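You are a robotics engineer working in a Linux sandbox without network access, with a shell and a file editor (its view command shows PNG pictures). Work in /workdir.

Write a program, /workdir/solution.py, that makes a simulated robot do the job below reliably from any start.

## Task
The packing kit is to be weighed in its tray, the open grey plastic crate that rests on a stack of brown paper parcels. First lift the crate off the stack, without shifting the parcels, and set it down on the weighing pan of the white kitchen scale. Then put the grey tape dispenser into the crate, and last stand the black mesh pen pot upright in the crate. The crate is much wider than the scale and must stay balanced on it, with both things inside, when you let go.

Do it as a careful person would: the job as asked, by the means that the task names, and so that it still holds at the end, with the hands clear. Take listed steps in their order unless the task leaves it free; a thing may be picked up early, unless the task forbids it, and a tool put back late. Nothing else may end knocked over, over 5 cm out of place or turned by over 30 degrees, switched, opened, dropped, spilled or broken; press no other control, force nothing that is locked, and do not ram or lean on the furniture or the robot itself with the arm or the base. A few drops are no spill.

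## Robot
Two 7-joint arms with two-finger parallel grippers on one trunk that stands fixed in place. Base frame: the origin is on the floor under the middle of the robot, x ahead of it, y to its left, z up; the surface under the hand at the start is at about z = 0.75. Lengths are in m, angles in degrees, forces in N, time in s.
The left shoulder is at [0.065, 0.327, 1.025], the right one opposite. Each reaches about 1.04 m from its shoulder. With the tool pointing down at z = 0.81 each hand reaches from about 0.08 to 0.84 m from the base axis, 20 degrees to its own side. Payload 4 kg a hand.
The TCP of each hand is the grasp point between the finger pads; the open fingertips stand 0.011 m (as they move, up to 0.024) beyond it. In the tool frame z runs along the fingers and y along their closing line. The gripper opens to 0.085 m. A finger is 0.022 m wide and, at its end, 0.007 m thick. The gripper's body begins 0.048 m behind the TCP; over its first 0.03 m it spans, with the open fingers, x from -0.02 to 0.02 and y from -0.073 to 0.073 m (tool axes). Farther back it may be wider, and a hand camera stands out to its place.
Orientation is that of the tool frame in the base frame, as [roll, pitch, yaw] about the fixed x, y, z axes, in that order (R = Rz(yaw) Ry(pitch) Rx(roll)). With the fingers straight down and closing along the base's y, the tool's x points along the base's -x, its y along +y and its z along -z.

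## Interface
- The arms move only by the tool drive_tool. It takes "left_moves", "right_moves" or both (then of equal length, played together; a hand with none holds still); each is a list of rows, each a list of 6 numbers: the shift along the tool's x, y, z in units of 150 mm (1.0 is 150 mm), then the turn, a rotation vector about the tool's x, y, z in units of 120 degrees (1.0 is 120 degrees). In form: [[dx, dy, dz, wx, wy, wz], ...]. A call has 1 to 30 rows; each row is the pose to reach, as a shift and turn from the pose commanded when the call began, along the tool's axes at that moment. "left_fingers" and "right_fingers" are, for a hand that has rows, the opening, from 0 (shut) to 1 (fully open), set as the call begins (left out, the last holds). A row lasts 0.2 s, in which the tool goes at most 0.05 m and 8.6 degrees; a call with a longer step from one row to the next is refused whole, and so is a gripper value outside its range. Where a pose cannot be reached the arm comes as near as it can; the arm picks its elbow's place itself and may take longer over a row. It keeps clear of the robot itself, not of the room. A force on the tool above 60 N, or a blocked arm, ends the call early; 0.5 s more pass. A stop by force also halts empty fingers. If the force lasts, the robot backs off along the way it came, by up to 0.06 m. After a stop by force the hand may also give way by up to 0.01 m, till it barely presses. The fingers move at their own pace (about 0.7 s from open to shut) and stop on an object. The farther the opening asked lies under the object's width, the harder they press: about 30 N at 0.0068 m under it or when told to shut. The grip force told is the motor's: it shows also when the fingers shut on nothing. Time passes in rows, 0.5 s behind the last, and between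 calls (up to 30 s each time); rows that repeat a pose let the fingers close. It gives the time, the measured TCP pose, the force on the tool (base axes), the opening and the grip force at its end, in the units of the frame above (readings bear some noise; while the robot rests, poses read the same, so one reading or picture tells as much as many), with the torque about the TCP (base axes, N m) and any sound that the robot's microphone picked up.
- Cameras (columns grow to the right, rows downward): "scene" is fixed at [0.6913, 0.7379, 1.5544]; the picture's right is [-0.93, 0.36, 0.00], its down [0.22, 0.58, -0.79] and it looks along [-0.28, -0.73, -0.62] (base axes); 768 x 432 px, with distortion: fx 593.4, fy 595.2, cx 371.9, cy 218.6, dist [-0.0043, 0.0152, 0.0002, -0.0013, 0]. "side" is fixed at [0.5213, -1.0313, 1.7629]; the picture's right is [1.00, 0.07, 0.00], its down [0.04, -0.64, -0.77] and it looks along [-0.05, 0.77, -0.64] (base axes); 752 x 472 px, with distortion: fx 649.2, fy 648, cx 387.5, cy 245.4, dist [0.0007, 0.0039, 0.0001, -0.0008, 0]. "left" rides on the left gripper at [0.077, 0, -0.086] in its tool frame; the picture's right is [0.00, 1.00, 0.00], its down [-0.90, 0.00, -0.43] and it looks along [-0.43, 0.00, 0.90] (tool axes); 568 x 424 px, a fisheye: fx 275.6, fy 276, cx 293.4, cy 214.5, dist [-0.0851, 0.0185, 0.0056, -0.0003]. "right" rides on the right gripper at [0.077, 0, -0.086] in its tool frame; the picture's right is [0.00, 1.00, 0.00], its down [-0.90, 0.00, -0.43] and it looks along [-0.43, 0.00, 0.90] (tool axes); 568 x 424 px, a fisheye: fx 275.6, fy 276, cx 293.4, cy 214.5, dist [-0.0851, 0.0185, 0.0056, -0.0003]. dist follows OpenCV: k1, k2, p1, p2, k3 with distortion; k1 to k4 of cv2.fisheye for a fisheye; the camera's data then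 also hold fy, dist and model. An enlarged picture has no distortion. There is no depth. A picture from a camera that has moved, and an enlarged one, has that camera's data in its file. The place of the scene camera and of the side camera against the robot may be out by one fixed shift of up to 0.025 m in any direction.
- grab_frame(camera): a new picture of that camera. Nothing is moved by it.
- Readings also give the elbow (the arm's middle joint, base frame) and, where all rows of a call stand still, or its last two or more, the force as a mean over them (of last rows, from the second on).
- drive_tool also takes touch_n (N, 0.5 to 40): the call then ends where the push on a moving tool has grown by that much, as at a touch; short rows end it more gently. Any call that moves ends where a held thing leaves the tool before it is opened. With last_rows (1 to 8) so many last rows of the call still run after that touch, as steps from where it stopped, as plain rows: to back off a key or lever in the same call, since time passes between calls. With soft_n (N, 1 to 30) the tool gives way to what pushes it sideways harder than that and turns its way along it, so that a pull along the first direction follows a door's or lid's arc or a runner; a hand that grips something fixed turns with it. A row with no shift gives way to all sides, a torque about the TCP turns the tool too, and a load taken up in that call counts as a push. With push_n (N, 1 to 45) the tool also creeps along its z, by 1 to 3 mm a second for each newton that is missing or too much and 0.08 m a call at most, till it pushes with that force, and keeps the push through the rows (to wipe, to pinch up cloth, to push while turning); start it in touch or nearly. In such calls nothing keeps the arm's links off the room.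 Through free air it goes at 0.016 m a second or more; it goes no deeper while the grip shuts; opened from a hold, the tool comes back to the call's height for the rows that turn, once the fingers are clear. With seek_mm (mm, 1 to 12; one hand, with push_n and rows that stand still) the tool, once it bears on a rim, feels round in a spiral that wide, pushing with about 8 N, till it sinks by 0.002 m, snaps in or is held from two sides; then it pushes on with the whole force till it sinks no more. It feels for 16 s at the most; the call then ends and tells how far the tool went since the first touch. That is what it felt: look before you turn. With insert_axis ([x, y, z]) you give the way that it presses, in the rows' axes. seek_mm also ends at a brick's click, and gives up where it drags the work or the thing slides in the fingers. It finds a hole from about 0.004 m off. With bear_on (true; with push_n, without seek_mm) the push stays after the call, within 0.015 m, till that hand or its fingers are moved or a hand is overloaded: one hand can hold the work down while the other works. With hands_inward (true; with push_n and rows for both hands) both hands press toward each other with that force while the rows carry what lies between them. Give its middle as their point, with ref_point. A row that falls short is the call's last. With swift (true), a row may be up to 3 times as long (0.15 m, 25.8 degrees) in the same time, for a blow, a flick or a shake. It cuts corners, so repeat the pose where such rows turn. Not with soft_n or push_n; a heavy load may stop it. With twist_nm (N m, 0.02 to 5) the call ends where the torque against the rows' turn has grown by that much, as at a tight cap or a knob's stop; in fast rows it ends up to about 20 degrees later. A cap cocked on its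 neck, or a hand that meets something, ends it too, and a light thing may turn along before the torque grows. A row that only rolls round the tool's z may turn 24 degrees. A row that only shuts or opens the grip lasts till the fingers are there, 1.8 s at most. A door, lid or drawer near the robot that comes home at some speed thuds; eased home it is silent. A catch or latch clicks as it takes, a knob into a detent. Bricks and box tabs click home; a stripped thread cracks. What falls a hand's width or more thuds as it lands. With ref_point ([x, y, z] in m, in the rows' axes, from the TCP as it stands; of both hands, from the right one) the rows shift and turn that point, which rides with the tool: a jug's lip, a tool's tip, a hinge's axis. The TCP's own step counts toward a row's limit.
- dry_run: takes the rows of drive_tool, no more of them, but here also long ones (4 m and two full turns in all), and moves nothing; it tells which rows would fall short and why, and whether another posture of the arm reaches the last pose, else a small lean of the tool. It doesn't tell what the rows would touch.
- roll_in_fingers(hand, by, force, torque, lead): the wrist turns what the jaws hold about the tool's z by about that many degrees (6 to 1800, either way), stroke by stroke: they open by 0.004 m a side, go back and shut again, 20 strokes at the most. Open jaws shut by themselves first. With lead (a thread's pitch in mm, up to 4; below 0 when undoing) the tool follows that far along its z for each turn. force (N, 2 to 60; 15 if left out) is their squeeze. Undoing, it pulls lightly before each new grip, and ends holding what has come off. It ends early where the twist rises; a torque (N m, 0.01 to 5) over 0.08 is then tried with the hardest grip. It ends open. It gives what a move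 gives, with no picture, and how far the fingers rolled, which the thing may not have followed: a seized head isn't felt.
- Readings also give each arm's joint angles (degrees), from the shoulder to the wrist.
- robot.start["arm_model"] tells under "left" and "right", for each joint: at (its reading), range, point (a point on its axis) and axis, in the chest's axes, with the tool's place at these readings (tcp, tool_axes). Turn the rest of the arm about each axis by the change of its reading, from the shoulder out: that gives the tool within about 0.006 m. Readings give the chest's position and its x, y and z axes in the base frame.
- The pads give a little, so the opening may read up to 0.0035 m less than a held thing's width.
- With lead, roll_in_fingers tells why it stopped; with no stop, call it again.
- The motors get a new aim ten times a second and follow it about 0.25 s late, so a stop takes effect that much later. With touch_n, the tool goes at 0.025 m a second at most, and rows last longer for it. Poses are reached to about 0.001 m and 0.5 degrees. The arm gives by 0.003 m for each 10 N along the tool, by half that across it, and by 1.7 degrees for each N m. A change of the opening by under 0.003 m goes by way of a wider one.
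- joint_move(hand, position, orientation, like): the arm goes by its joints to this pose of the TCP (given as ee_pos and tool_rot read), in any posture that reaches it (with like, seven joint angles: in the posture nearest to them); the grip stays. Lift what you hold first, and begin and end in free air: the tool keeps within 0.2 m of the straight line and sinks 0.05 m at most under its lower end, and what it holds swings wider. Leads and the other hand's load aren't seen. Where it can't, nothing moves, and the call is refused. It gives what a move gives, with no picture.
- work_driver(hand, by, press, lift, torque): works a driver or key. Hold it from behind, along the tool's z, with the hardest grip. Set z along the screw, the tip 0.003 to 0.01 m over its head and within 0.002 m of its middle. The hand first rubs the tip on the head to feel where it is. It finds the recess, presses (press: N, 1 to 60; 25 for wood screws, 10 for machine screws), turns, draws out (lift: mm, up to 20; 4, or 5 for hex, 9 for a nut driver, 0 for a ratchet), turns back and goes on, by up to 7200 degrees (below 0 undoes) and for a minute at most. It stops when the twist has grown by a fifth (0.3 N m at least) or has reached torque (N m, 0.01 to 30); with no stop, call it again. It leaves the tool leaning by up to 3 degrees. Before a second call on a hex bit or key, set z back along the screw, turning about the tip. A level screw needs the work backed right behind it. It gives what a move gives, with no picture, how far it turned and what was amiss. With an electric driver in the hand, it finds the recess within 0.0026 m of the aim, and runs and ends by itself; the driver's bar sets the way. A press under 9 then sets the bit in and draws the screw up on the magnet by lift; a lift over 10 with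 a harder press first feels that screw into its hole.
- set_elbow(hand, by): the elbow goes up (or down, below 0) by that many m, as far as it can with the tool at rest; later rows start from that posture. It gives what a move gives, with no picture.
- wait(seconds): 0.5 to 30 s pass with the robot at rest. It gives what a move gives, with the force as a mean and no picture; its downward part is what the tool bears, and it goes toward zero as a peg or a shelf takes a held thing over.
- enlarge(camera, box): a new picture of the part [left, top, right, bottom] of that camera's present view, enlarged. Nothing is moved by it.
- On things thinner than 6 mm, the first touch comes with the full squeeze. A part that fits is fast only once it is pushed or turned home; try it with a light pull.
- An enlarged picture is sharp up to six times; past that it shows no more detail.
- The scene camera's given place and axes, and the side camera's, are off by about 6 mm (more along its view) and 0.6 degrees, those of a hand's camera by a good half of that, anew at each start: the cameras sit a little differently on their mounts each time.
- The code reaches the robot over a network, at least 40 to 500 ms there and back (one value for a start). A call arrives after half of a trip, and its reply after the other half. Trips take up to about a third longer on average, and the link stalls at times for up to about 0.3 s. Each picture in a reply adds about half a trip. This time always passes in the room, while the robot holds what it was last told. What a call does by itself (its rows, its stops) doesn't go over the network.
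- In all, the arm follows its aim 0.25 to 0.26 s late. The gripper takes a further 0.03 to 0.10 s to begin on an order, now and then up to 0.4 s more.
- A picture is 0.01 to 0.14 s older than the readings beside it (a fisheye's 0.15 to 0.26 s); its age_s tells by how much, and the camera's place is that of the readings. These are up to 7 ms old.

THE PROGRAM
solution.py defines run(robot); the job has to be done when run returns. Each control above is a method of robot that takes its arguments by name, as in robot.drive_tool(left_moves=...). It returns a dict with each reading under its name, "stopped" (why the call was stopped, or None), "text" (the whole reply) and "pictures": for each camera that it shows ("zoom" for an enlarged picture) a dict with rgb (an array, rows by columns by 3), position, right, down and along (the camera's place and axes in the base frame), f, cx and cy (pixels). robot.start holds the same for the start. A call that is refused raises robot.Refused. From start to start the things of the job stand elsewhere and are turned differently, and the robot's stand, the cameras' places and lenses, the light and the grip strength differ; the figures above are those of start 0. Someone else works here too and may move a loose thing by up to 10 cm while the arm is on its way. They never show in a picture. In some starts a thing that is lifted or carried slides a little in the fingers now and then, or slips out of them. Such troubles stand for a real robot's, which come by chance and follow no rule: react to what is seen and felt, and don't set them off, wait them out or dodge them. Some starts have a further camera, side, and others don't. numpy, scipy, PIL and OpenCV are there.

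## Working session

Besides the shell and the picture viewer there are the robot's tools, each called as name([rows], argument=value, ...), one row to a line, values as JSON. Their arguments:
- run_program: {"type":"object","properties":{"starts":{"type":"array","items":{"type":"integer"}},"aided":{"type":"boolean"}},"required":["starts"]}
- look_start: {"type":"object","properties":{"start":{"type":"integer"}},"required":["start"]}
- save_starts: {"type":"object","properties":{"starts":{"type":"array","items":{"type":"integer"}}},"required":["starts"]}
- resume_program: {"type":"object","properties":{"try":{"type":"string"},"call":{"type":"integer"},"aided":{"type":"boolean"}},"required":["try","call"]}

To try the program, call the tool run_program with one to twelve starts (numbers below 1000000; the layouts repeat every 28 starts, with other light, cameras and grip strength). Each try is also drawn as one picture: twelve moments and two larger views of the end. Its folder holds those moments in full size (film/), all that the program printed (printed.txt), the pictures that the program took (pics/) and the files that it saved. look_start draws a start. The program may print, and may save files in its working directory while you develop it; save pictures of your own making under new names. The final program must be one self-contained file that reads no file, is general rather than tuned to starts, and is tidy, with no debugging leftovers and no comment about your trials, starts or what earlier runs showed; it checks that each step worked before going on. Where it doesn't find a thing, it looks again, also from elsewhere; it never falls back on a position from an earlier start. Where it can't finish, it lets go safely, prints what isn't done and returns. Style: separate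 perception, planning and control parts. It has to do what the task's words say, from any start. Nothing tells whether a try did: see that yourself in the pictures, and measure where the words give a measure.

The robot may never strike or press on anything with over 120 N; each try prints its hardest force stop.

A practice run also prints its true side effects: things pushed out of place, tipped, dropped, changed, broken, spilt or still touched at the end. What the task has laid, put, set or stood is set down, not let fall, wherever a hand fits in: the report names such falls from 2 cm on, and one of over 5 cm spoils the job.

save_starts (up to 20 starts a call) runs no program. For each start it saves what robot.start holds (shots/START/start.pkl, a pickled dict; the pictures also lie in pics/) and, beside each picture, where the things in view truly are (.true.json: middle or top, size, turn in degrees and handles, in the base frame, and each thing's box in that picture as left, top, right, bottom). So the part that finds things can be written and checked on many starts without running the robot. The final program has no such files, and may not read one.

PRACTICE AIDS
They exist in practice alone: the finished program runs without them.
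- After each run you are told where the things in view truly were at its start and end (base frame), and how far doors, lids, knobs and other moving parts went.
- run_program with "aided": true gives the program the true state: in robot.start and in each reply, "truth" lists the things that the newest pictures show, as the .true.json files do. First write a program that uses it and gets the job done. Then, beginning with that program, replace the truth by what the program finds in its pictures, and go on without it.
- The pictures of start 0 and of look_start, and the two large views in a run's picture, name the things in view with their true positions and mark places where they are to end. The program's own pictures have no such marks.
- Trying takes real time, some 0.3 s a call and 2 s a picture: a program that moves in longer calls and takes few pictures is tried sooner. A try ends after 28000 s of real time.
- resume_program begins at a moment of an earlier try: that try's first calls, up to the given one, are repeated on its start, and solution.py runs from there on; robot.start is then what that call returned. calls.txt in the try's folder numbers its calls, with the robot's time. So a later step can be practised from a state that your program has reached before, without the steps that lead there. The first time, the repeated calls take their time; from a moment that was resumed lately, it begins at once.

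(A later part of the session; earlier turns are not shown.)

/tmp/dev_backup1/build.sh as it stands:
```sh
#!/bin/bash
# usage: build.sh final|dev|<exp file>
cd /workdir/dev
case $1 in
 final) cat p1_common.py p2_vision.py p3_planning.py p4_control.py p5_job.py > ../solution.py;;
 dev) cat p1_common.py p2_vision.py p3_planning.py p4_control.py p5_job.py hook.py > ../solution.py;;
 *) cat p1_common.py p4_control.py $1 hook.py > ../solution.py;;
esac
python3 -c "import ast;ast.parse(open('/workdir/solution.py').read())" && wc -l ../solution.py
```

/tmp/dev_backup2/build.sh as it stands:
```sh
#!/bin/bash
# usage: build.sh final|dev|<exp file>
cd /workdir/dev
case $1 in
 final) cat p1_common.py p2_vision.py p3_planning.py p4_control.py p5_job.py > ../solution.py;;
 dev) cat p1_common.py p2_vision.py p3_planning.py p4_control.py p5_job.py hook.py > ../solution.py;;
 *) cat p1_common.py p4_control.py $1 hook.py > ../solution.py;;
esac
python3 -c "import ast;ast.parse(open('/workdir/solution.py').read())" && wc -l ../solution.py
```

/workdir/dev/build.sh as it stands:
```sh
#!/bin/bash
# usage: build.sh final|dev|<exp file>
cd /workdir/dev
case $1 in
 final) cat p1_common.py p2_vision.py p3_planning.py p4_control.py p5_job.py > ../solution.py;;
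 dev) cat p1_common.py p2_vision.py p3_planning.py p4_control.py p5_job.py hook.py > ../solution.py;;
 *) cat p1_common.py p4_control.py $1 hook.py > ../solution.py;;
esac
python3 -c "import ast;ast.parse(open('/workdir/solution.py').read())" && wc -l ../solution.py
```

```bash
cd /workdir/dev; cat p4_control.py p5_job.py
```

```text
# ======================================================================================
# Control: the arms and the fingers, moving the empty hands, and carrying
# ======================================================================================

class Slip(Setback):
    """A held thing has left the fingers."""


class Stuck(Setback):
    """An arm finds no way from where it is."""


class FellShort(Setback):
    """An arm came to one of its limits on the way."""


class Blocked(Setback):
    """A held thing found no rest at its goal: something may have been moved there."""


class Body:
    """Drives the two hands along paths of tool poses and keeps their latest readings."""

    ROWS_A_CALL = 28
    SETTLING_ROWS = 2

    def __init__(self, robot):
        self.robot = robot
        self.readings = robot.start

    def tool(self, hand):
        rotation = Rotation.from_euler("xyz", self.readings[f"{hand}_tool_rot"], degrees=True)
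        return pose(self.readings[f"{hand}_ee_pos"], rotation.as_matrix())

    def opening(self, hand):
        return self.readings[f"{hand}_width"]

    def joints(self, hand):
        return np.array(self.readings[f"{hand}_joint angles"])

    def _rows(self, hand, path):
        relative = np.linalg.inv(self.tool(hand)) @ np.asarray(path)
        turns = Rotation.from_matrix(relative[:, :3, :3]).as_rotvec(degrees=True)
        for index in range(1, len(turns)):
            if np.linalg.norm(turns[index] - turns[index - 1]) > 180.0:
                turns[index] -= 360.0 * unit(turns[index])
        return np.hstack([relative[:, :3, 3] / 0.15, turns / 120.0]).tolist()

    def _act(self, control, **arguments):
        """Makes one call and tells whether it ended at the touch that was asked for."""
        try:
            self.readings = control(**arguments)
        except self.robot.Refused as refusal:
            raise Setback(f"a move was refused: {refusal}") from refusal
        stopped = self.readings["stopped"]
        if stopped and "left the tool" in stopped:
            raise Slip("the held thing slipped out of the fingers")
        if stopped and "as much as was asked" not in stopped:
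            raise Setback(f"a move was stopped: {stopped}")
        return bool(stopped)

    def follow(self, paths, touch=None):
        """Plays the hands' paths together. With touch (N), tells whether a touch ended them early."""
        count = max(len(path) for path in paths.values())
        guard = {"touch_n": touch} if touch else {}
        for first in range(0, count, self.ROWS_A_CALL):
            last = first + self.ROWS_A_CALL
            steps = np.arange(first, last if last < count else count + self.SETTLING_ROWS)
            parts = {hand: path.take(steps, axis=0, mode="clip") for hand, path in paths.items()}
            moves = {f"{hand}_moves": self._rows(hand, part) for hand, part in parts.items()}
            if self._act(self.robot.drive_tool, **moves, **guard):
                return True
            for hand, part in parts.items():
                if distance(self.tool(hand), part[-1]) > 0.008:
                    raise FellShort(f"the {hand} hand fell short of its path")
        return False

    def can_follow(self, *stages):
        """Whether the robot says that the hands can follow the paths of one stage after another."""
        picks = {hand: [] for hand in stages[0]}
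        for paths in stages:
            count = max(len(path) for path in paths.values())
            steps = np.unique(np.linspace(count - 1, 0, 30 // len(stages)).round().astype(int))
            for hand, path in paths.items():
                picks[hand].extend(path.take(steps, axis=0, mode="clip"))
        try:
            reply = self.robot.dry_run(**{f"{hand}_moves": self._rows(hand, poses) for hand, poses in picks.items()})
        except self.robot.Refused:
            return False
        return "fall short" not in reply["text"]

    def change_posture(self, hand, joints):
        """Takes the arm to the posture nearest these joint angles; the hand ends where it is."""
        self._act(self.robot.joint_move, hand=hand, position=self.readings[f"{hand}_ee_pos"],
                  orientation=self.readings[f"{hand}_tool_rot"], like=joints.tolist())

    def set_fingers(self, hands, opening):
        """Opens the fingers to a width; at zero they shut with their full force."""
        if opening and all(abs(self.opening(hand) - opening) < 0.003 for hand in hands):
            return
        arguments = {}
        for hand in hands:
            arguments[f"{hand}_moves"] = [[0.0] * 6] * 5
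            arguments[f"{hand}_fingers"] = min(opening / FULL_OPENING, 1.0)
        self._act(self.robot.drive_tool, **arguments)

    def weigh(self, hands):
        """The steady load that these hands bear on average; below zero where they press down."""
        self._act(self.robot.wait, seconds=0.5)
        return -np.mean([self.readings[f"{hand}_mean force"][2] for hand in hands])


class Pilot:
    """Moves the empty hands about, clear of the things and of each other."""

    def __init__(self, body, arms, eyes, scene):
        self.body, self.arms, self.eyes, self.scene = body, arms, eyes, scene

    def solids_round(self, hand, without=()):
        return [*self.scene.solids(without), hand_solid(self.body.tool(OTHER[hand]))]

    def way_to(self, hand, goal, opening):
        """A way for the empty hand that meets nothing, or None."""
        return self.arms[hand].route(self.body.tool(hand), goal, hand_balls(opening), self.solids_round(hand), FREE)

    def go_to_first(self, hand, goals):
        """Takes the hand to the first of the goals that it can get to, or as near to that as it comes."""
        for goal in goals[:12]:
            way = self.way_to(hand, goal, self.body.opening(hand))
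            if way is not None and self.body.can_follow({hand: way}):
                with suppress(FellShort):
                    self.body.follow({hand: way})
                return
        raise Stuck(f"the {hand} hand finds no free way")

    def go_straight(self, goals, step, touch=None):
        return self.body.follow({hand: self.arms[hand].line(self.body.tool(hand), goal, step)
                                 for hand, goal in goals.items()}, touch)

    def unwind(self, hand):
        """Gives an arm whose joints have wound up its usual posture back. The hand must be high in free air."""
        usual = self.arms[hand].usual_joints(self.body.tool(hand))
        if np.abs(self.body.joints(hand) - usual)[::2].max() > 70.0:
            with suppress(Setback):
                self.body.change_posture(hand, usual)

    def rest(self, hand):
        """Takes the hand out of the way; or, if the arm is too wound up for that, part of the way."""
        rest, tool = self.arms[hand].rest, self.body.tool(hand)
        if distance(tool, rest) > 0.02:
            part_ways = [pose(rest[:3, 3] + share * (tool - rest)[:3, 3] * (0.5, 1.0, 0.0), tool[:3, :3])
                         for share in (0.0, 0.5, 1.0)]
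            self.go_to_first(hand, [rest, *part_ways])
            self.unwind(hand)

    def look_at(self, point, hand=None, eyes_used=(), turned_by=0.0):
        """Takes a picture round a point with the given hand, or else with the one on its side."""
        if hand is None:
            hand = "left" if point[1] > 0.0 else "right"
            self.rest(OTHER[hand])
        arm, tool = self.arms[hand], self.body.tool(hand)
        lookouts = arm.lookouts(tool, point, self.solids_round(hand), obstacles(self.scene.things), eyes_used)
        self.go_to_first(hand, lookouts[np.abs(arm.heading(lookouts) - arm.heading(tool)) >= turned_by])
        self.body.set_fingers([hand], FULL_OPENING)
        return self.eyes.look(hand)


class Porter:
    """Takes a thing with one hand or both, carries it and sets it down."""

    TRIES_ALLOWED = 4

    def __init__(self, pilot):
        self.pilot, self.body, self.eyes, self.scene = pilot, pilot.body, pilot.eyes, pilot.scene
        self.hold = None        # on the thing in the fingers
        self.grasps = {}        # for each hand on it, the tool in the thing's frame

    # ---- Taking ----

    def take(self, hold, grasps, ways):
        """Goes along the ways to just over a thing, sees that all is still as planned, and grips it."""
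        self.body.set_fingers(list(grasps), hold.opening)
        self.body.follow(ways)
        views = {hand: self.eyes.look(hand) for hand in grasps}
        self.scene.confirm(next(iter(views.values())), hold.kind)
        if hold.kind == "crate":
            self.scene.glance(views["right"], ("scale", *LOOSE))
        self.grip(hold, grasps)

    def grip(self, hold, grasps):
        """Reaches down from just over a thing, looks once more and shuts the fingers."""
        kind, frame, hands = hold.kind, self.scene.things[hold.kind], list(grasps)
        waiting = {hand: frame @ grasp @ hold.back_off for hand, grasp in grasps.items()}
        self.pilot.go_straight(waiting, CAREFUL)
        try:
            if self.pilot.go_straight({hand: frame @ grasp for hand, grasp in grasps.items()}, GUARDED, touch=5.0):
                raise Setback(f"a finger met something on its way to the {kind}")
            if not is_still_there(self.eyes.look(hands[0]), kind, self.scene.things):
                raise Setback(f"the {kind} isn't between the fingers")
            self.body.set_fingers(hands, 0.0)
            if self.holding(hold, hands) != hands:
                raise Setback(f"the fingers got no proper hold on the {kind}")
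        except Setback:
            self.body.set_fingers(hands, hold.opening)
            self.pilot.go_straight(waiting, CAREFUL)
            raise
        self.hold = hold
        self.grasps.update({hand: np.linalg.inv(frame) @ self.body.tool(hand) for hand in hands})

    def holding(self, hold, hands):
        """Those of the hands whose fingers are as far apart as they are in this hold."""
        least, most = hold.widths
        return [hand for hand in hands if least <= self.body.opening(hand) <= most]

    def retake_crate(self, hand):
        """Takes hold again with the hand that has lost the crate, while the other one keeps its wall up."""
        print(f"The crate has slipped from the {hand} hand, which takes hold again.")
        things, keeper = self.scene.things, OTHER[hand]
        self.open_and_back_off([hand], self.hold.opening)
        del self.grasps[hand]
        sighting = best_of([recognise(self.eyes.look(side), "crate", things, things["crate"], CRATE_FALLS_WITHIN,
                                      fallen=True) for side in HANDS])
        if sighting is None:
            raise Slip("it isn't seen how the crate hangs")
        crate = things["crate"] = sighting.frame
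        squared = pose(self.body.tool(keeper)[:3, 3], (crate @ self.grasps[keeper])[:3, :3])
        self.pilot.go_straight({keeper: squared}, GUARDED)
        self.grasps[keeper] = np.linalg.inv(crate) @ self.body.tool(keeper)
        self.grip(self.hold, {hand: wall_grasps(self.pilot.arms[hand], crate, crate)[0]})

    # ---- Carrying ----

    def held_pose(self):
        hand, grasp = next(iter(self.grasps.items()))
        return self.body.tool(hand) @ np.linalg.inv(grasp)

    def carry(self, frames, touch=None):
        """Takes the held thing through these poses. With touch (N), tells whether a touch ended that early."""
        try:
            touched = self.body.follow({hand: frames @ grasp for hand, grasp in self.grasps.items()}, touch)
        finally:
            self.scene.things[self.hold.kind] = self.held_pose()
        if len(self.holding(self.hold, self.grasps)) < len(self.grasps):
            raise Slip(f"the fingers have lost their hold on the {self.hold.kind}")
        return touched

    def carry_straight(self, goal, step):
        self.carry(thing_line(self.held_pose(), goal, step))

    def bring_thing(self, goal):
        (hand, grasp), = self.grasps.items()
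        way = laden_way(self.pilot.arms[hand], self.hold, grasp, self.body.tool(hand), goal,
                        self.pilot.solids_round(hand, without=(self.hold.kind,)), self.scene.clutter)
        if way is None:
            raise Setback(f"there is no free way for the {self.hold.kind}")
        self.carry(way @ np.linalg.inv(grasp))

    def regard_crate(self):
        """Sees how the crate hangs in the fingers, in which it may have slid, and that the scale is still there."""
        view = self.eyes.look("right")
        sighting = track(view, "crate", self.scene.things, held=True)
        if sighting is not None:
            self.scene.things["crate"] = sighting.frame
            self.grasps = {hand: np.linalg.inv(sighting.frame) @ self.body.tool(hand) for hand in HANDS}
        self.scene.glance(view, ["scale"])

    def bring_crate(self, goal):
        """Lifts the crate clear and carries it over its goal, with a look before each stretch."""
        start = lifted(self.held_pose())
        self.carry_straight(start, GUARDED)
        for share, step in ((0.5, LADEN), (1.0, LADEN), (1.0, CAREFUL)):
            self.regard_crate()
            self.carry_straight(part_way(start, over(goal, start[2, 3]), share), step)

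    # ---- Setting down ----

    def lower(self, goal):
        """Lowers the held thing toward a goal, and tells whether something has taken its weight."""
        for _ in range(4):
            here = self.held_pose()
            close = over(goal, min(here[2, 3], goal[2, 3] + 0.025))
            path = [*thing_line(here, close, GUARDED), *thing_line(close, shifted(goal, -0.015 * Z), CREEPING)]
            if not self.carry(np.array(path), self.hold.touch):
                break
            for _ in range(4):
                load = self.body.weigh(self.grasps)
                if load < 0.5:
                    return True
                self.carry_straight(shifted(self.held_pose(), -(0.0005 + 0.0003 * load) * Z), CREEPING)
        return False

    def set_down(self, goal):
        """Brings the held thing to a goal, and lets go once it rests there."""
        kind = self.hold.kind
        for _ in range(2):
            (self.bring_crate if kind == "crate" else self.bring_thing)(goal)
            above = self.held_pose()
            if self.lower(goal) and self.held_pose()[2, 3] - goal[2, 3] < self.hold.leeway:
                self.let_go(list(self.grasps))
                self.scene.things[kind] = goal
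                self.scene.dropped.discard(kind)
                return
            self.carry_straight(above, CAREFUL)
        raise Blocked(f"the {kind} didn't come to rest where it should")

    def deliver(self, goal, home):
        """Sets the held thing down at its goal; failing that, back at its home."""
        for tries_left in reversed(range(self.TRIES_ALLOWED)):
            try:
                return self.set_down(goal)
            except Slip:
                holding = self.holding(self.hold, self.grasps)
                if self.hold.kind != "crate" or len(holding) != 1 or not tries_left:
                    raise
                self.retake_crate(OTHER[holding[0]])
            except Setback as setback:
                if self.hold is None:
                    raise
                if not (isinstance(setback, FellShort) and tries_left):
                    self.set_down(home)
                    raise

    def open_and_back_off(self, hands, opening):
        self.body.set_fingers(hands, opening)
        self.pilot.go_straight({hand: self.body.tool(hand) @ self.hold.back_off for hand in hands}, CAREFUL)

    def let_go(self, hands):
        try:
            self.open_and_back_off(hands, min(max(map(self.body.opening, hands)) + 0.02, FULL_OPENING))
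        finally:
            self.hold, self.grasps = None, {}

    def abandon(self):
        """Leaves the hands empty after a setback. What they still hold is lowered first, till it rests."""
        if self.hold is None:
            return
        kind, hands = self.hold.kind, list(self.grasps)
        self.grasps = {hand: self.grasps[hand] for hand in self.holding(self.hold, hands)}
        if self.grasps:
            with suppress(Setback):
                self.lower(shifted(self.held_pose(), -0.3 * Z))
        self.scene.dropped.add(kind)
        self.scene.lose(kind)
        self.let_go(hands)


# ======================================================================================
# The job
# ======================================================================================

class Job:
    """Does whichever step is next till all is seen to be done."""

    STEPS_ALLOWED = 30
    REPEATS_ALLOWED = 5     # of one and the same setback

    def __init__(self, robot):
        self.body, self.scene = Body(robot), Scene()
        self.things = self.scene.things
        self.eyes = Eyes(robot, self.body)
        self.arms = {hand: Arm(hand, robot.start) for hand in HANDS}
        self.pilot = Pilot(self.body, self.arms, self.eyes, self.scene)
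        self.porter = Porter(self.pilot)
        self.tried = []     # the tool poses of the grasps that came to nothing

    # ---- Looking ----

    def find(self, kind, views=(), likely=None, looks=14):
        """Finds a thing in the given views; else looks at its likely place, then at hints and unseen places."""
        views, visited = list(views), []
        if self.scene.spot(kind, views):
            return
        near = self.things.get("scale", self.body.tool("right"))[:3, 3] if likely is None else likely
        for count in range(looks):
            hint = self.scene.hint
            if likely is not None and count < 2:
                point = near
            elif hint is not None and count % 2 == 0 and not times_visited(hint.frame[:3, 3], visited):
                point = hint.frame[:3, 3]
            else:
                point = next_place_to_search(views, obstacles(self.things), near, visited)
            visited.append(point)
            with suppress(Stuck):
                target = np.array([*point[:2], support_height(self.things, point) + 0.05])
                views.append(self.pilot.look_at(target, eyes_used=[view.eye for view in views]))
                if self.scene.spot(kind, views[-1:]):
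                    return
        raise Setback(f"the {kind} is nowhere to be seen")

    def survey(self):
        """Finds everything, and on the way the errors of the cameras' mounts."""
        for hand in HANDS:
            self.pilot.unwind(hand)
        for kind in ("crate", "scale"):
            self.find(kind, self.eyes.views)
        for hand, kind in (("right", "scale"), ("left", "crate")):
            self.pilot.look_at(place(self.things[kind], 0.03 * Z), hand, turned_by=80.0)
        self.find("stack", self.eyes.views, likely=part_way(self.things["crate"], self.things["scale"], 0.65)[:3, 3])
        landmarks = {kind: levelled(kind, self.things[kind]) for kind in ("crate", "stack", "scale")}
        self.things.update(self.eyes.calibrate(landmarks))
        self.things["crate"] = right_way_round(self.eyes.views, self.things)
        with suppress(Setback):
            self.find("fan", self.eyes.views, looks=4)
        for kind in LOOSE:
            self.find(kind, self.eyes.views)
        self.scene.surveyed = True

    def inspect(self):
        """Looks at the scale's front, which the crate leaves free, and then into the crate from above."""
        self.pilot.rest("left")
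        front = place(self.things["scale"], BUTTON_MIDDLE * (1.2, 0.0, 1.2))
        self.scene.confirm(self.pilot.look_at(front, "right"), "scale")
        view = self.pilot.look_at(place(self.things["crate"], 0.02 * Z), "right")
        for kind in ("crate", *self.packed()):
            self.scene.confirm(view, kind)

    def packed(self):
        return [kind for kind in LOOSE if {kind, "crate"} <= set(self.things) and is_in_crate(self.things, kind)]

    # ---- The crate ----

    def move_crate(self):
        berth = plan_berth(self.things)
        for kind in LOOSE:
            if is_in_the_way(self.arms.values(), self.things, kind, berth):
                self.set_aside(kind, berth)
                return
        home = level_pose(*place(self.things["stack"], STACK_SIZE * Z), yaw_of(self.things["crate"]))
        self.porter.take(BY_THE_WALLS, *self.choose_wall_grasps(berth))
        for kind in self.packed():
            self.scene.lose(kind)
        self.porter.deliver(berth, home)
        self.inspect()

    def choose_wall_grasps(self, berth):
        """A grasp for each hand by which the arms can take the crate all the way, and the ways there."""
        crate, hold = self.things["crate"], BY_THE_WALLS
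        start = lifted(crate)
        stations = np.array([crate, *thing_line(start, over(berth, start[2, 3]), 0.1), berth])
        lefts, rights = (wall_grasps(self.arms[hand], crate, berth)[:4] for hand in HANDS)
        for left, right in sorted(np.ndindex(len(lefts), len(rights)), key=sum):
            grasps = {"left": lefts[left], "right": rights[right]}
            ways = {hand: self.arms[hand].route(self.body.tool(hand), crate @ grasp @ hold.back_off,
                                                hand_balls(hold.opening), self.scene.solids(), FREE)
                    for hand, grasp in grasps.items()}
            if (all(way is not None for way in ways.values())
                    and self.body.can_follow(ways, {hand: stations @ grasp for hand, grasp in grasps.items()})):
                return grasps, ways
        raise Stuck("the hands can't reach the crate")

    # ---- The dispenser and the pot ----

    def set_aside(self, kind, berth):
        """Moves a thing to a near place on the bare table, from which it can be taken with the crate in its berth."""
        print(f"The {kind} is set aside first.")
        frame, eyes_used = self.things[kind], []
        holds = [USUAL_HOLD[kind], *([BY_THE_GIRTH] if kind == "pot" and is_lying(frame) else [])]
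        # The black pot is best kept on the ground on which it was seen.
        same_ground = "pot" if kind == "pot" and support_height(self.things, frame[:3, 3]) == TABLE_Z else "scale"
        for within, anchor in ((0.2, same_ground), (0.25, same_ground), (0.35, "scale"), (0.6, "scale")):
            if within < 0.3:
                point = place(frame, 0.03 * Z)
            else:
                point = next_place_to_search(self.eyes.views, [*self.scene.solids(), footprint(berth)], frame[:3, 3])
            view = self.pilot.look_at(point, eyes_used=eyes_used)
            eyes_used.append(view.eye)
            self.scene.glance(view, [kind])
            bare = self.scene.clutter = BareTable(self.eyes.views, self.things, kind, anchor)
            for hold in holds:
                spots = spots_on_table(self.arms.values(), self.things, hold, berth, bare, within)
                if self.transfer(hold, spots, [footprint(berth)]):
                    return
        raise Stuck(f"there is no way to set the {kind} aside")

    def pack(self, kind):
        hold = USUAL_HOLD[kind]
        if not self.transfer(hold, spots_in_crate(self.things, hold)):
            self.set_aside(kind, self.things["crate"])

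    def transfer(self, hold, spots, kept_free=()):
        """Takes a loose thing to the best of the spots that it can get to. Tells whether there was one."""
        kind, tools = hold.kind, {hand: self.body.tool(hand) for hand in HANDS}
        for plan in plan_transfers(self.arms.values(), tools, self.scene, hold, spots, self.tried, kept_free):
            hand = plan.arm.hand
            self.pilot.rest(OTHER[hand])
            taking, setting = self.things[kind] @ plan.grasp, plan.spot @ plan.grasp
            way = self.pilot.way_to(hand, taking @ hold.back_off, hold.opening)
            onward = laden_way(plan.arm, hold, plan.grasp, taking, plan.spot,
                               self.pilot.solids_round(hand, without=(kind,)), self.scene.clutter)
            if way is None or onward is None:
                continue
            if self.body.can_follow(*({hand: np.array(leg)} for leg in (way, [taking], onward, [setting]))):
                self.tried.append(taking)
                self.porter.take(hold, {hand: plan.grasp}, {hand: way})
                self.porter.deliver(plan.spot, home=self.things[kind])
                self.tried.clear()
                self.scene.confirm(self.eyes.look(hand), kind)
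                return True
        return False

    # ---- The whole ----

    def undone(self):
        """The things that aren't known to have been set down where they belong, in the task's order."""
        done = set(self.packed())
        if {"crate", "scale"} <= set(self.things) and crate_is_on_pan(self.things):
            done.add("crate")
        return [kind for kind in ("crate", *LOOSE) if kind not in done or kind in self.scene.dropped]

    def next_step(self):
        """Does one step, and tells whether the job was then seen to be done."""
        self.porter.abandon()
        if not self.scene.surveyed:
            self.survey()
        for kind, last in list(self.scene.lost.items()):
            self.find(kind, likely=last[:3, 3])
        steps = self.undone()
        if not steps:
            self.inspect()
            return not self.undone()
        if steps[0] == "crate":
            self.move_crate()
        else:
            self.pack(steps[0])
        return False

    def withdraw(self):
        """Leaves both hands empty and clear of everything."""
        with suppress(Setback):
            self.porter.abandon()
        for hand in HANDS:
            with suppress(Setback):
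                self.pilot.rest(hand)

    def work(self):
        setbacks = Counter()
        for _ in range(self.STEPS_ALLOWED):
            try:
                if self.next_step():
                    return
            except Setback as setback:
                print(f"Setback: {setback}.")
                setbacks[str(setback)] += 1
                if setbacks[str(setback)] > self.REPEATS_ALLOWED:
                    return
                if isinstance(setback, Stuck) or setbacks[str(setback)] > 2:
                    self.withdraw()
                if isinstance(setback, Blocked):
                    for kind in LOOSE:
                        self.scene.lose(kind)


def run(robot):
    job = Job(robot)
    try:
        job.work()
    finally:
        job.withdraw()
    wants = {"crate": "the crate isn't seen to be set down on the scale's pan",
             "dispenser": "the tape dispenser isn't seen to be set down in the crate",
             "pot": "the pen pot isn't seen to be stood upright in the crate"}
    left = [wants[kind] for kind in job.undone()]
    print("Not done: " + "; ".join(left) + "." if left else "Done: the kit stands in its crate on the scale.")
```

```bash
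cd /workdir/dev; cat hook.py sab.py sab.sh lib.py meshlib.py lylib.py exp_mesh.py; cat /tmp/a.py
```

```text
# ---- development only ----
import pickle as _pickle, time as _time, traceback as _tb
_state = {'n': 0, 't': 0.0, 'depth': 0, 'truth': {}}
def _log(*a):
    with open('log.txt', 'a') as f: print(f"[{_state['n']:3d} {_state['t']:6.1f}]" + ' ' * _state['depth'], *a, file=f)
def _fmt(x):
    if isinstance(x, np.ndarray) and x.shape == (4, 4): return f"({x[0,3]:.4f},{x[1,3]:.4f},{x[2,3]:.4f} y{yaw_of(x):.1f} t{tilt_of(x):.1f})"
    if isinstance(x, Sighting): return f"<{x.kind} {_fmt(x.frame)} {x.score:.2f}/{x.seen:.2f}>"
    if isinstance(x, View): return f"<view {x.hand} {getattr(x,'call','')}>"
    if isinstance(x, (float, np.floating)): return f"{x:.4f}"
    if isinstance(x, (str, bool, int, np.bool_)) or x is None: return str(x)
    if isinstance(x, Arm): return x.hand
    if isinstance(x, Hold): return x.kind + ('-girth' if x is BY_THE_GIRTH else '')
    return '.'
def _trace(owner, name):
    f = getattr(owner, name) if owner else globals()[name]
    def g(*a, **k):
        args = ' '.join(s for s in map(_fmt, a) if s != '.')
        quiet = name in ('track', 'recognise', 'can_follow', 'plan_berth', 'is_in_the_way', 'spot', 'confirm', 'weigh', 'is_still_there', 'right_way_round')
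        if not quiet: _log(name, args)
        if name == 'calibrate': _state['cal'] = 1
        _state['depth'] += 1; t = _time.process_time()
        try: r = f(*a, **k)
        except Exception as e:
            _state['depth'] -= 1; _log(name, args if quiet else '', 'RAISED', repr(e)); raise
        _state['depth'] -= 1; t = _time.process_time() - t
        if quiet and not (name == 'can_follow' and r) and not (name == 'track' and _state.get('cal')): _log(name, args, '->', _fmt(r), f"{t:.1f}s" if t > 1 else '')
        if name in ('survey', 'inspect'): _log('THINGS', {k: _fmt(v) for k, v in a[0].things.items()})
        if name == 'calibrate': _state['cal'] = 0; _log('MOUNTS', {h: (np.round(m[:3,3]*1000,1).tolist(), np.round(Rotation.from_matrix(m[:3,:3]).as_rotvec(degrees=True),2).tolist()) for h, m in a[0].mounts.items()})
        if name == 'look': r.call = _state['n']
        return r
    if owner: setattr(owner, name, g)
    else: globals()[name] = g
for _c, _ns in ((Job, 'find survey inspect move_crate set_aside pack transfer withdraw'), (Scene, 'spot confirm'), (Pilot, 'rest look_at'),
                (Porter, 'take grip retake_crate bring_crate bring_thing lower set_down let_go'), (Body, 'change_posture weigh')):
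    for _n in _ns.split(): _trace(_c, _n)
for _n in 'track recognise plan_berth is_in_the_way is_still_there right_way_round'.split(): _trace(None, _n)
_trace(Body, 'can_follow'); _trace(Eyes, 'calibrate'); _trace(Eyes, 'look')
class _Recorder:
    def __init__(s, robot):
        s._r = robot; s.Refused = robot.Refused; s.start = robot.start; s._f = open('record.pkl', 'wb'); s._put('start', {}, robot.start)
    def _put(s, name, args, rep):
        if isinstance(rep, dict):
            _state['t'] = rep.get('time_s', _state['t'])
            if rep.get('stopped') or 'heard' in rep['text']: _log('!', (rep.get('stopped') or '')[:90], [l for l in rep['text'].splitlines() if 'heard' in l])
            if name == 'dry_run' and 'fall short' in rep['text']: _log('!', rep['text'][:300].replace('\n', ' '))
            for t in rep.get('truth') or []:
                if t['name'] in ('delivery crate', 'tape dispenser', 'pen pot', 'kitchen scale pan'):
                    v = (t.get('centre') or t.get('top'), t.get('yaw'), t.get('tilt'))
                    if _state['truth'].get(t['name']) != v and name in ('start', 'grab_frame'): _log('   TRUE', t['name'], *v); _state['truth'][t['name']] = v
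            if rep.get('pictures'):
                rep = dict(rep); rep['pictures'] = {k: dict(v, rgb=cv2.imencode('.png', v['rgb'])[1]) for k, v in rep['pictures'].items() if name in ('grab_frame', 'enlarge') or (name == 'start' and k in HANDS)}
        _pickle.dump((name, args, rep), s._f); s._f.flush()
    def __getattr__(s, name):
        def call(**a):
            _state['n'] += 1
            try: rep = getattr(s._r, name)(**a)
            except s.Refused as e:
                s._put(name, a, 'REFUSED ' + str(e)); _log('! REFUSED', e); raise
            s._put(name, a, rep); return rep
        return call
_run = run
def run(robot):
    try: _run(_Recorder(robot))
    except Exception:
        _log(_tb.format_exc()); print(_tb.format_exc()[-700:])
# ---- development only: lets things fall on purpose, to practise the recovery ----
_DROPS = __DROPS__
Job.REPEATS_ALLOWED = 3
Job.find.__closure__  # traced
_rng = [None]
_carry = Porter.carry
def _sab_carry(self, frames, touch=None):
    import inspect as _i
    kind = self.hold.kind; callers = [f.function for f in _i.stack()[1:4]]
    if _rng[0] is None: _rng[0] = np.random.default_rng(int(abs(self.body.robot.start['right_ee_pos'][0]) * 1e4) + _DROPS.get('seed', 0))
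    rng = _rng[0]
    if kind == 'crate':
        key = round(float(self.body.robot.start['right_ee_pos'][0]), 3)
        if 'y' not in _DROPS:
            share = rng.uniform(*_DROPS.get('share', (0.3, 1.0))); _DROPS['y'] = self.scene.things['stack'][1, 3] - 0.4 * share; print('share', round(share, 2))
        due = 'bring_crate' in callers and len(frames) > 2 and frames[-1][1, 3] <= _DROPS['y']
    else: due = 'bring_thing' in callers and self.hold is not BY_THE_GIRTH and frames[:, 2, 3].max() > 0.87
    if not (due and _DROPS.get(kind, 0) > 0): return _carry(self, frames, touch)
    _DROPS[kind] -= 1
    frames = np.asarray(frames); k = max(1, int(rng.uniform(0.2, 0.98) * (len(frames) - 3)))
    if kind == 'crate': k = max(1, min(int(np.argmax(frames[:, 1, 3] <= _DROPS.pop('y'))), len(frames) - 1))
    hands = list(self.grasps) if kind != 'crate' or _DROPS.get('both') else [HANDS[rng.integers(2)]]
    _carry(self, frames[:k]); _log('SABOTAGE', kind, hands, k, len(frames), _fmt(frames[k]))
    a = {f'{h}_moves': self.body._rows(h, frames[k:k + 3] @ g) for h, g in self.grasps.items()}
    a.update({f'{h}_fingers': min(1.0, (self.body.opening(h) + (0.016 if kind == 'crate' else 0.008)) / FULL_OPENING) for h in hands})
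    self.body.readings = self.body.robot.drive_tool(**a)
    self.body.readings = self.body.robot.wait(seconds=1.0)
    if kind != 'crate' or not _DROPS.get('both'): self.body.set_fingers(hands, 0.0)
    self.scene.things[kind] = self.held_pose()
    raise Slip('SABOTAGE slip %d' % _DROPS[kind])
Porter.carry = _sab_carry
#!/bin/bash
# usage: sab.sh "dict(pot=2,dispenser=1,crate=0,seed=0)"
cd /workdir/dev; ./build.sh dev >/dev/null; sed "s/__DROPS__/$1/" sab.py >> ../solution.py; sed -i 's/looks=14/looks=5/' ../solution.py; python3 -c "import ast;ast.parse(open('/workdir/solution.py').read())"; echo built
import sys,pickle,json,glob,time
exec(''.join(open(f'/workdir/dev/{n}.py').read() for n in ('p1_common','p2_vision','p3_planning','p4_control','p5_job','rec')))
def truth(i):
    T={}
    for j in (i%28,i%28+28):
      for f in glob.glob(f'/workdir/shots/{j}/pics/*.true.json'):
        for t in json.load(open(f))['things']: T.setdefault(t['name'],t)
    pan=T['kitchen scale pan']['top']; c=T['delivery crate']['centre']
    return {'crate':level_pose(c[0],c[1],0.86),'stack':level_pose(c[0],c[1],0.75),'scale':level_pose(pan[0]-0.018,pan[1],0.75),
      'dispenser':level_pose(*T['tape dispenser']['centre'][:2],0.75,T['tape dispenser']['yaw']),'pot':level_pose(*T['pen pot']['centre'][:2],0.75),'fan':level_pose(pan[0]+0.367,pan[1]+0.01,0.75)}
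def tool_of(s,h): return pose(s[h+'_ee_pos'],Rotation.from_euler('xyz',s[h+'_tool_rot'],degrees=True).as_matrix())
def start_view(s,c): return View(c,s['pictures'][c],tool_of(s,c),s[c+'_width'])
def draw(view,sights,k=1,mask=False):
    im=cv2.resize(view.picture['rgb'][...,::-1].copy(),None,fx=k,fy=k,interpolation=cv2.INTER_CUBIC)
    if mask:
        m=cv2.resize(view.usable,None,fx=k,fy=k,interpolation=cv2.INTER_NEAREST); im[m==0,2]=np.minimum(255,im[m==0,2].astype(int)+70)
    for s in sights:
        m=s and s.matches
        if m is None or m.view is not view: continue
        e=m.errors(s.frame); px=view.project(place(s.frame,m.points)); tol=1.3*max(1,0.0008*276/distance(view.frame,s.frame))
        for p,w,er in zip(px,m.weights,e):
            cv2.circle(im,tuple(np.round((p+0.5)*k-0.5).astype(int)),1,(0,255,0) if w>0.5 and abs(er)<tol else (255,0,255),-1)
    return im
def views_of(d,upto=10**6):
    V=[]; last=None
    for n,(name,a,rep) in enumerate(records(d,upto)):
        if not isinstance(rep,dict): continue
        if 'left_ee_pos' in rep: last=rep
        if name in('start','grab_frame'):
            for h,p in rep['pictures'].items():
                v=View(h,p,tool_of(last,h),last[h+'_width']); v.call=n; v.truth={t['name']:t for t in rep.get('truth') or []}; V.append(v)
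    return V
def tile(ims,cols):
    ims=list(ims)+[np.zeros_like(ims[0])]*(-len(ims)%cols)
    return np.vstack([np.hstack(ims[i:i+cols]) for i in range(0,len(ims),cols)])
def err(f,t): d=(f-t)[:3,3]*1000; return f"{d[0]:.0f},{d[1]:.0f},{wrap(yaw_of(f)-yaw_of(t)):.0f}"

import re
def true_frames(t):
    out={}
    if 'delivery crate' in t: c=t['delivery crate']; out['crate']=level_pose(*c['centre'][:2],c['centre'][2]-0.06,c['yaw']+90)
    if 'kitchen scale pan' in t: p=t['kitchen scale pan']['top']; out['scale']=level_pose(p[0]-0.018,p[1],0.75)
    if 'tape dispenser' in t and not t['tape dispenser']['tilt']: c=t['tape dispenser']; out['dispenser']=level_pose(*c['centre'][:2],c['centre'][2]-0.036,c['yaw'])
    if 'pen pot' in t and not t['pen pot']['tilt']: c=t['pen pot']; out['pot']=level_pose(*c['centre'][:2],c['centre'][2]-0.049)
    return out
def run_views(d,calibrated=True,upto=10**6):
    d='/workdir/runs/'+d; V=views_of(d,upto)
    line=[l for l in open(d+'/log.txt') if 'MOUNTS' in l][0]; M=eval(line[line.index('{'):])
    known={}
    for v in V:
        t,r=M[v.hand]; v.mount=pose(np.array(t)/1000,Rotation.from_rotvec(r,degrees=True).as_matrix())
        if calibrated: v.frame=v.stated@v.mount; v.doubt=np.zeros(6)
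        v.true=true_frames(v.truth); known.update(v.true); v.known=dict(known)
    return V
def overlay(view,kind,frame,k=2,screens=(),which='fitted'):
    im=cv2.resize(view.picture['rgb'][...,::-1].copy(),None,fx=k,fy=k,interpolation=cv2.INTER_CUBIC)
    im=(255*(im/255.)**0.7).astype(np.uint8)
    sh=SHAPES[kind]; vis=sh.visible(view,frame,list(screens))&getattr(sh,which)
    for p in view.project(place(frame,sh.silhouette(local(frame,view.eye))[0][vis])): cv2.circle(im,tuple(np.round((p+0.5)*k-0.5).astype(int)),1,(0,0,255),-1)
    return im

def crop(view,kind,frame,size=300,dots=True,screens=(),which='fitted',span=0.11):
    """A rectified close view, centred on the thing."""
    mid=place(frame,[(0,0,0.04)])[0]; z=unit(mid-view.eye); x=unit(np.cross(view.frame[:3,1],z)); y=np.cross(z,x)
    t=np.linspace(-span,span,size); P=mid+t[None,:,None]*x+t[:,None,None]*y
    im=cv2.remap(view.picture['rgb'][...,::-1].copy(),view.project(P).astype(np.float32),None,cv2.INTER_CUBIC)
    im=(255*(im/255.)**0.7).astype(np.uint8)
    if dots:
        sh=shape_of(kind,frame); vis=sh.visible(view,frame,list(screens))&getattr(sh,which)
        pts=sh.silhouette(local(frame,view.eye))[0]
        d=place(frame,pts[vis])-view.eye; D=np.linalg.norm(mid-view.eye); uv=np.stack([d@x,d@y],1)/(d@z)[:,None]*D
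        for p in (uv+span)/(2*span)*(size-1): cv2.circle(im,tuple(np.round(p).astype(int)),1,(0,0,255),-1)
    return im
RUNS=[p.split('/')[-2] for p in sorted(glob.glob('/workdir/runs/*/log.txt')) if 'TRUE' in open(p).read()]

def samples(kind,far=0.5,runs=None,per=9):
    """(view, true pose, screens) with the thing well in view."""
    out=[]
    for d in runs or RUNS:
        seen=[]; n=0
        for v in run_views(d):
            f=v.true.get(kind)
            if f is None or distance(v.frame,f)>far: continue
            if kind=='crate' and (v.truth['delivery crate']['tilt'] or min(abs(f[2,3]-0.86),abs(f[2,3]-0.768))>0.002): continue
            scr=obstacles(v.known,without=(kind,))
            if v.sees(place(f,SHAPES[kind].points),scr).mean()<(0.35 if kind=='crate' else 0.6): continue
            rel=local(f,v.eye)
            if any(np.linalg.norm(rel-r)<0.03 and distance(f,g)<0.03 for r,g in seen): continue
            seen.append((rel,f)); v.run=d; del v.soft; out.append((v,f,scr)); n+=1
            if n>=per: break
    return out
def tune(kind,build,P,S,steps,rounds=3,pull=0.03,only=None):
    def value(P):
        SHAPES[kind]=build(P); tot=[]
        for v,f,scr in S:
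            s=fit(v,kind,f,scr,slack=0.003); tot.append(s.score-pull*min(distance(s.frame,f)/0.001,5))
        return np.mean(tot)
    best=value(P); print('start',round(best,4))
    for step in steps:
        for k in only or P:
            for sg in (1,-1):
                moved=False
                while True:
                    Q=dict(P); Q[k]+=sg*step; q=value(Q)
                    if q<=best+1e-4: break
                    P,best,moved=Q,q,True
                if moved: break
        print(step,round(best,4),{k:round(x,4) for k,x in P.items()},flush=True)
    value(P); return P
exec(open('/workdir/dev/lylib.py').read())
def mesh_set(runs=('021_start4','021_start1','021_start13','021_start11','021_start15')):
    for d in runs:
        R=records('/workdir/runs/'+d); V={v.call:v for v in run_views(d)}; zs=[]; c=None
        for n,(name,a,rep) in enumerate(R):
            if name=='enlarge' and isinstance(rep,dict): zs.append(rep['pictures']['zoom'])
            elif name=='grab_frame' and zs:
                v=V[n]; v.tiles=zs; zs=[]; v.run=d; c=v.truth.get('pen pot',c); v.c=c
                v.things=truth(int(d.split('start')[1])); v.things.pop('pot'); v.screens=obstacles(v.things)
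                yield v
def zoom_px(v,z,P):
    q=local(v.frame,P); return np.stack([z['f']*q[...,0]/q[...,2]+z['cx'],z['f']*q[...,1]/q[...,2]+z['cy']],-1)
exec(open('/workdir/dev/lib.py').read())
def lying_set(far=0.52):
    out=[]
    for d,L in pickle.load(open('/tmp/lying.pkl','rb')).items():
        for e in L:
            mid=middles_of('pot',e['pot'])
            if np.linalg.norm(e['frame'][:3,3]-mid)>far: continue
            v=View(e['hand'],e['picture'],e['tool'],0.085); v.frame=e['frame']; v.doubt=np.zeros(6)
            v.usable=np.unpackbits(e['usable'])[:v.height*v.width].reshape(v.height,v.width)
            v.run,v.call,v.things,v.pot=d,e['call'],e['things'],e['pot']; v.screens=obstacles(v.things)
            v.share=v.sees(place(v.pot,OUTLINES['pot'][:,:3]*0.97+(0,0,0.001)),v.screens).mean()
            if v.share>=0.4: out.append(v)
    return out
def label(im,text):
    im=np.ascontiguousarray(im)
    for i,t in enumerate(text.split('\n')):
        cv2.putText(im,t,(2,11+12*i),0,0.38,(0,0,0),3); cv2.putText(im,t,(2,11+12*i),0,0.38,(0,255,255),1)
    return im
def _work(self):
    rng=np.random.default_rng(int(abs(self.body.robot.start['right_ee_pos'][0])*1e4)); robot=self.body.robot
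    self.survey(); hold=BY_THE_RIM; S=self.things['scale'][:3,3]
    n=int(abs(robot.start['right_ee_pos'][1])*1e4)%6
    target=S+[(0.30,0.40,0),(0.12,-0.40,0),(-0.05,-0.18,0),(-0.03,0.38,0.125),(0.22,-0.2,0),(0.28,0.2,0)][n]; print('target',n)
    hand='left' if target[1]>-0.15 else 'right'; arm=self.arms[hand]
    if not pick_options([arm],self.things,hold): hand=OTHER[hand]; arm=self.arms[hand]; target=S+(0.3,0.4,0)
    self.pilot.rest(OTHER[hand])
    for cost,_,grasp in pick_options([arm],self.things,hold):
        way=self.pilot.way_to(hand,self.things['pot']@grasp@hold.back_off,hold.opening)
        if way is not None and self.body.can_follow({hand:way}): break
    try: self.porter.take(hold,{hand:grasp},{hand:way})
    except Setback as e: print(e); return
    spots=arrayed([turn(Z,y)@turn(Y,55) for y in range(0,360,20)],[target+0.045*Z]); solids=self.scene.solids(without=('pot',))
    costs=arm.grasp_costs(spots@grasp,0.04,solids)+rng.uniform(0,1,len(spots))
    load=OUTLINES['pot'].copy(); load[:,:3]=local(grasp,load[:,:3])
    for i in ranked(costs):
        way=arm.route(self.body.tool(hand),spots[i]@grasp,np.vstack([hand_balls(0.04),load]),solids,LADEN)
        if way is not None and self.body.can_follow({hand:way}): break
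    with suppress(Setback): self.body.follow({hand:way})
    self.porter.let_go([hand]); self.things['pot']=self.porter_pot=spots[i]; self.pilot.rest(hand); del self.things['pot']
    c={'centre':target,'yaw':0}; eyes=[]
    def tiles(hand):
        nonlocal c
        for x in (83,223,363):
            for y in (10,150):
                r=robot.enlarge(camera=hand,box=[x,y,x+140,y+140])
        r=robot.grab_frame(camera=hand)
        c=next((t for t in r['truth'] if t['name']=='pen pot'),c)
    for k in range(4):
        v=self.pilot.look_at(np.array(c['centre'])+(*rng.uniform(-0.1,0.1,2),0.03),eyes_used=eyes); eyes.append(v.eye); tiles(v.hand)
    print(c)
    for sign,hold in ((90,BY_THE_RIM),(-90,BY_THE_RIM),(90,BY_THE_GIRTH)):
        f=self.things['pot']=level_pose(*c['centre'],c['yaw']+sign)@turn(Y,90)@pose(-POT_HEIGHT/2*Z)
        for cost,arm,grasp in pick_options(self.arms.values(),self.things,hold)[:4]:
            self.pilot.rest(OTHER[arm.hand]); way=self.pilot.way_to(arm.hand,f@grasp@hold.back_off,hold.opening)
            if way is not None and self.body.can_follow({arm.hand:way}):
                with suppress(Setback): self.body.set_fingers([arm.hand],hold.opening); self.body.follow({arm.hand:way}); tiles(arm.hand)
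                break
Job.work=_work
Job.withdraw=lambda self:None
exec(open('/workdir/dev/meshlib.py').read())
def mesh_map(v):
    p=v.picture; K=np.array([[p['f'],0,p['cx']],[0,p['fy'],p['cy']],[0,0,1.]])
    grid=np.dstack(np.meshgrid(np.arange(v.width),np.arange(v.height))).astype(np.float32)
    rays=cv2.fisheye.undistortPoints(grid.reshape(1,-1,2),K,np.array(p['dist'])).reshape(v.height,v.width,2)
    out=np.full((v.height,v.width),np.nan,np.float32)
    for z in sorted(v.tiles,key=lambda z:z['f']):
        if z['f']<500: continue
        mid=np.array([(284-z['cx'])/z['f'],(284-z['cy'])/z['f'],1.0]); depth=(v.eye[2]-0.80)/max(-(v.frame[:3,:3]@mid)[2],0.2)
        k=min(0.0005*0+depth/z['f']/0.0005,1.0)
        g=cv2.resize(z['rgb'].astype(np.float32).mean(axis=2),None,fx=k,fy=k,interpolation=cv2.INTER_AREA)
        L=np.log(g+15); b=cv2.GaussianBlur(L,(0,0),0.9)
        bx=cv2.Sobel(b,-1,1,0)/8; by=cv2.Sobel(b,-1,0,1)/8
        lam=np.sqrt(np.maximum(cv2.cornerMinEigenVal(b,5,ksize=3),0))/2
        e=cv2.medianBlur(np.clip(lam*2500,0,255).astype(np.uint8),13).astype(np.float32)/2500
        px=(rays*z['f']+(z['cx'],z['cy'])+0.5)*k-0.5
        m=cv2.remap(e,px.astype(np.float32),None,cv2.INTER_LINEAR,borderMode=cv2.BORDER_CONSTANT,borderValue=np.nan)
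        out=np.where(np.isnan(m),out,m)
    return out
ims=[]
for i,v in enumerate(mesh_set()):
    if i%2: continue
    m=mesh_map(v); im=cv2.applyColorMap(np.clip((np.log(np.nan_to_num(m)+1e-4)-np.log(0.002))/np.log(25)*255,0,255).astype(np.uint8),cv2.COLORMAP_JET)
    ims.append(label(cv2.resize(np.hstack([v.picture['rgb'][:300,83:503,::-1],im[:300,83:503]]),None,fx=0.6,fy=0.6,interpolation=cv2.INTER_AREA),f"{v.run[9:]} {v.call}"))
cv2.imwrite('/tmp/o.png',tile(ims,3))
```

```bash
cd /workdir/dev; cp -r /workdir/dev /tmp/dev_backup3; ./build.sh final
```

```text
1900 ../solution.py
```

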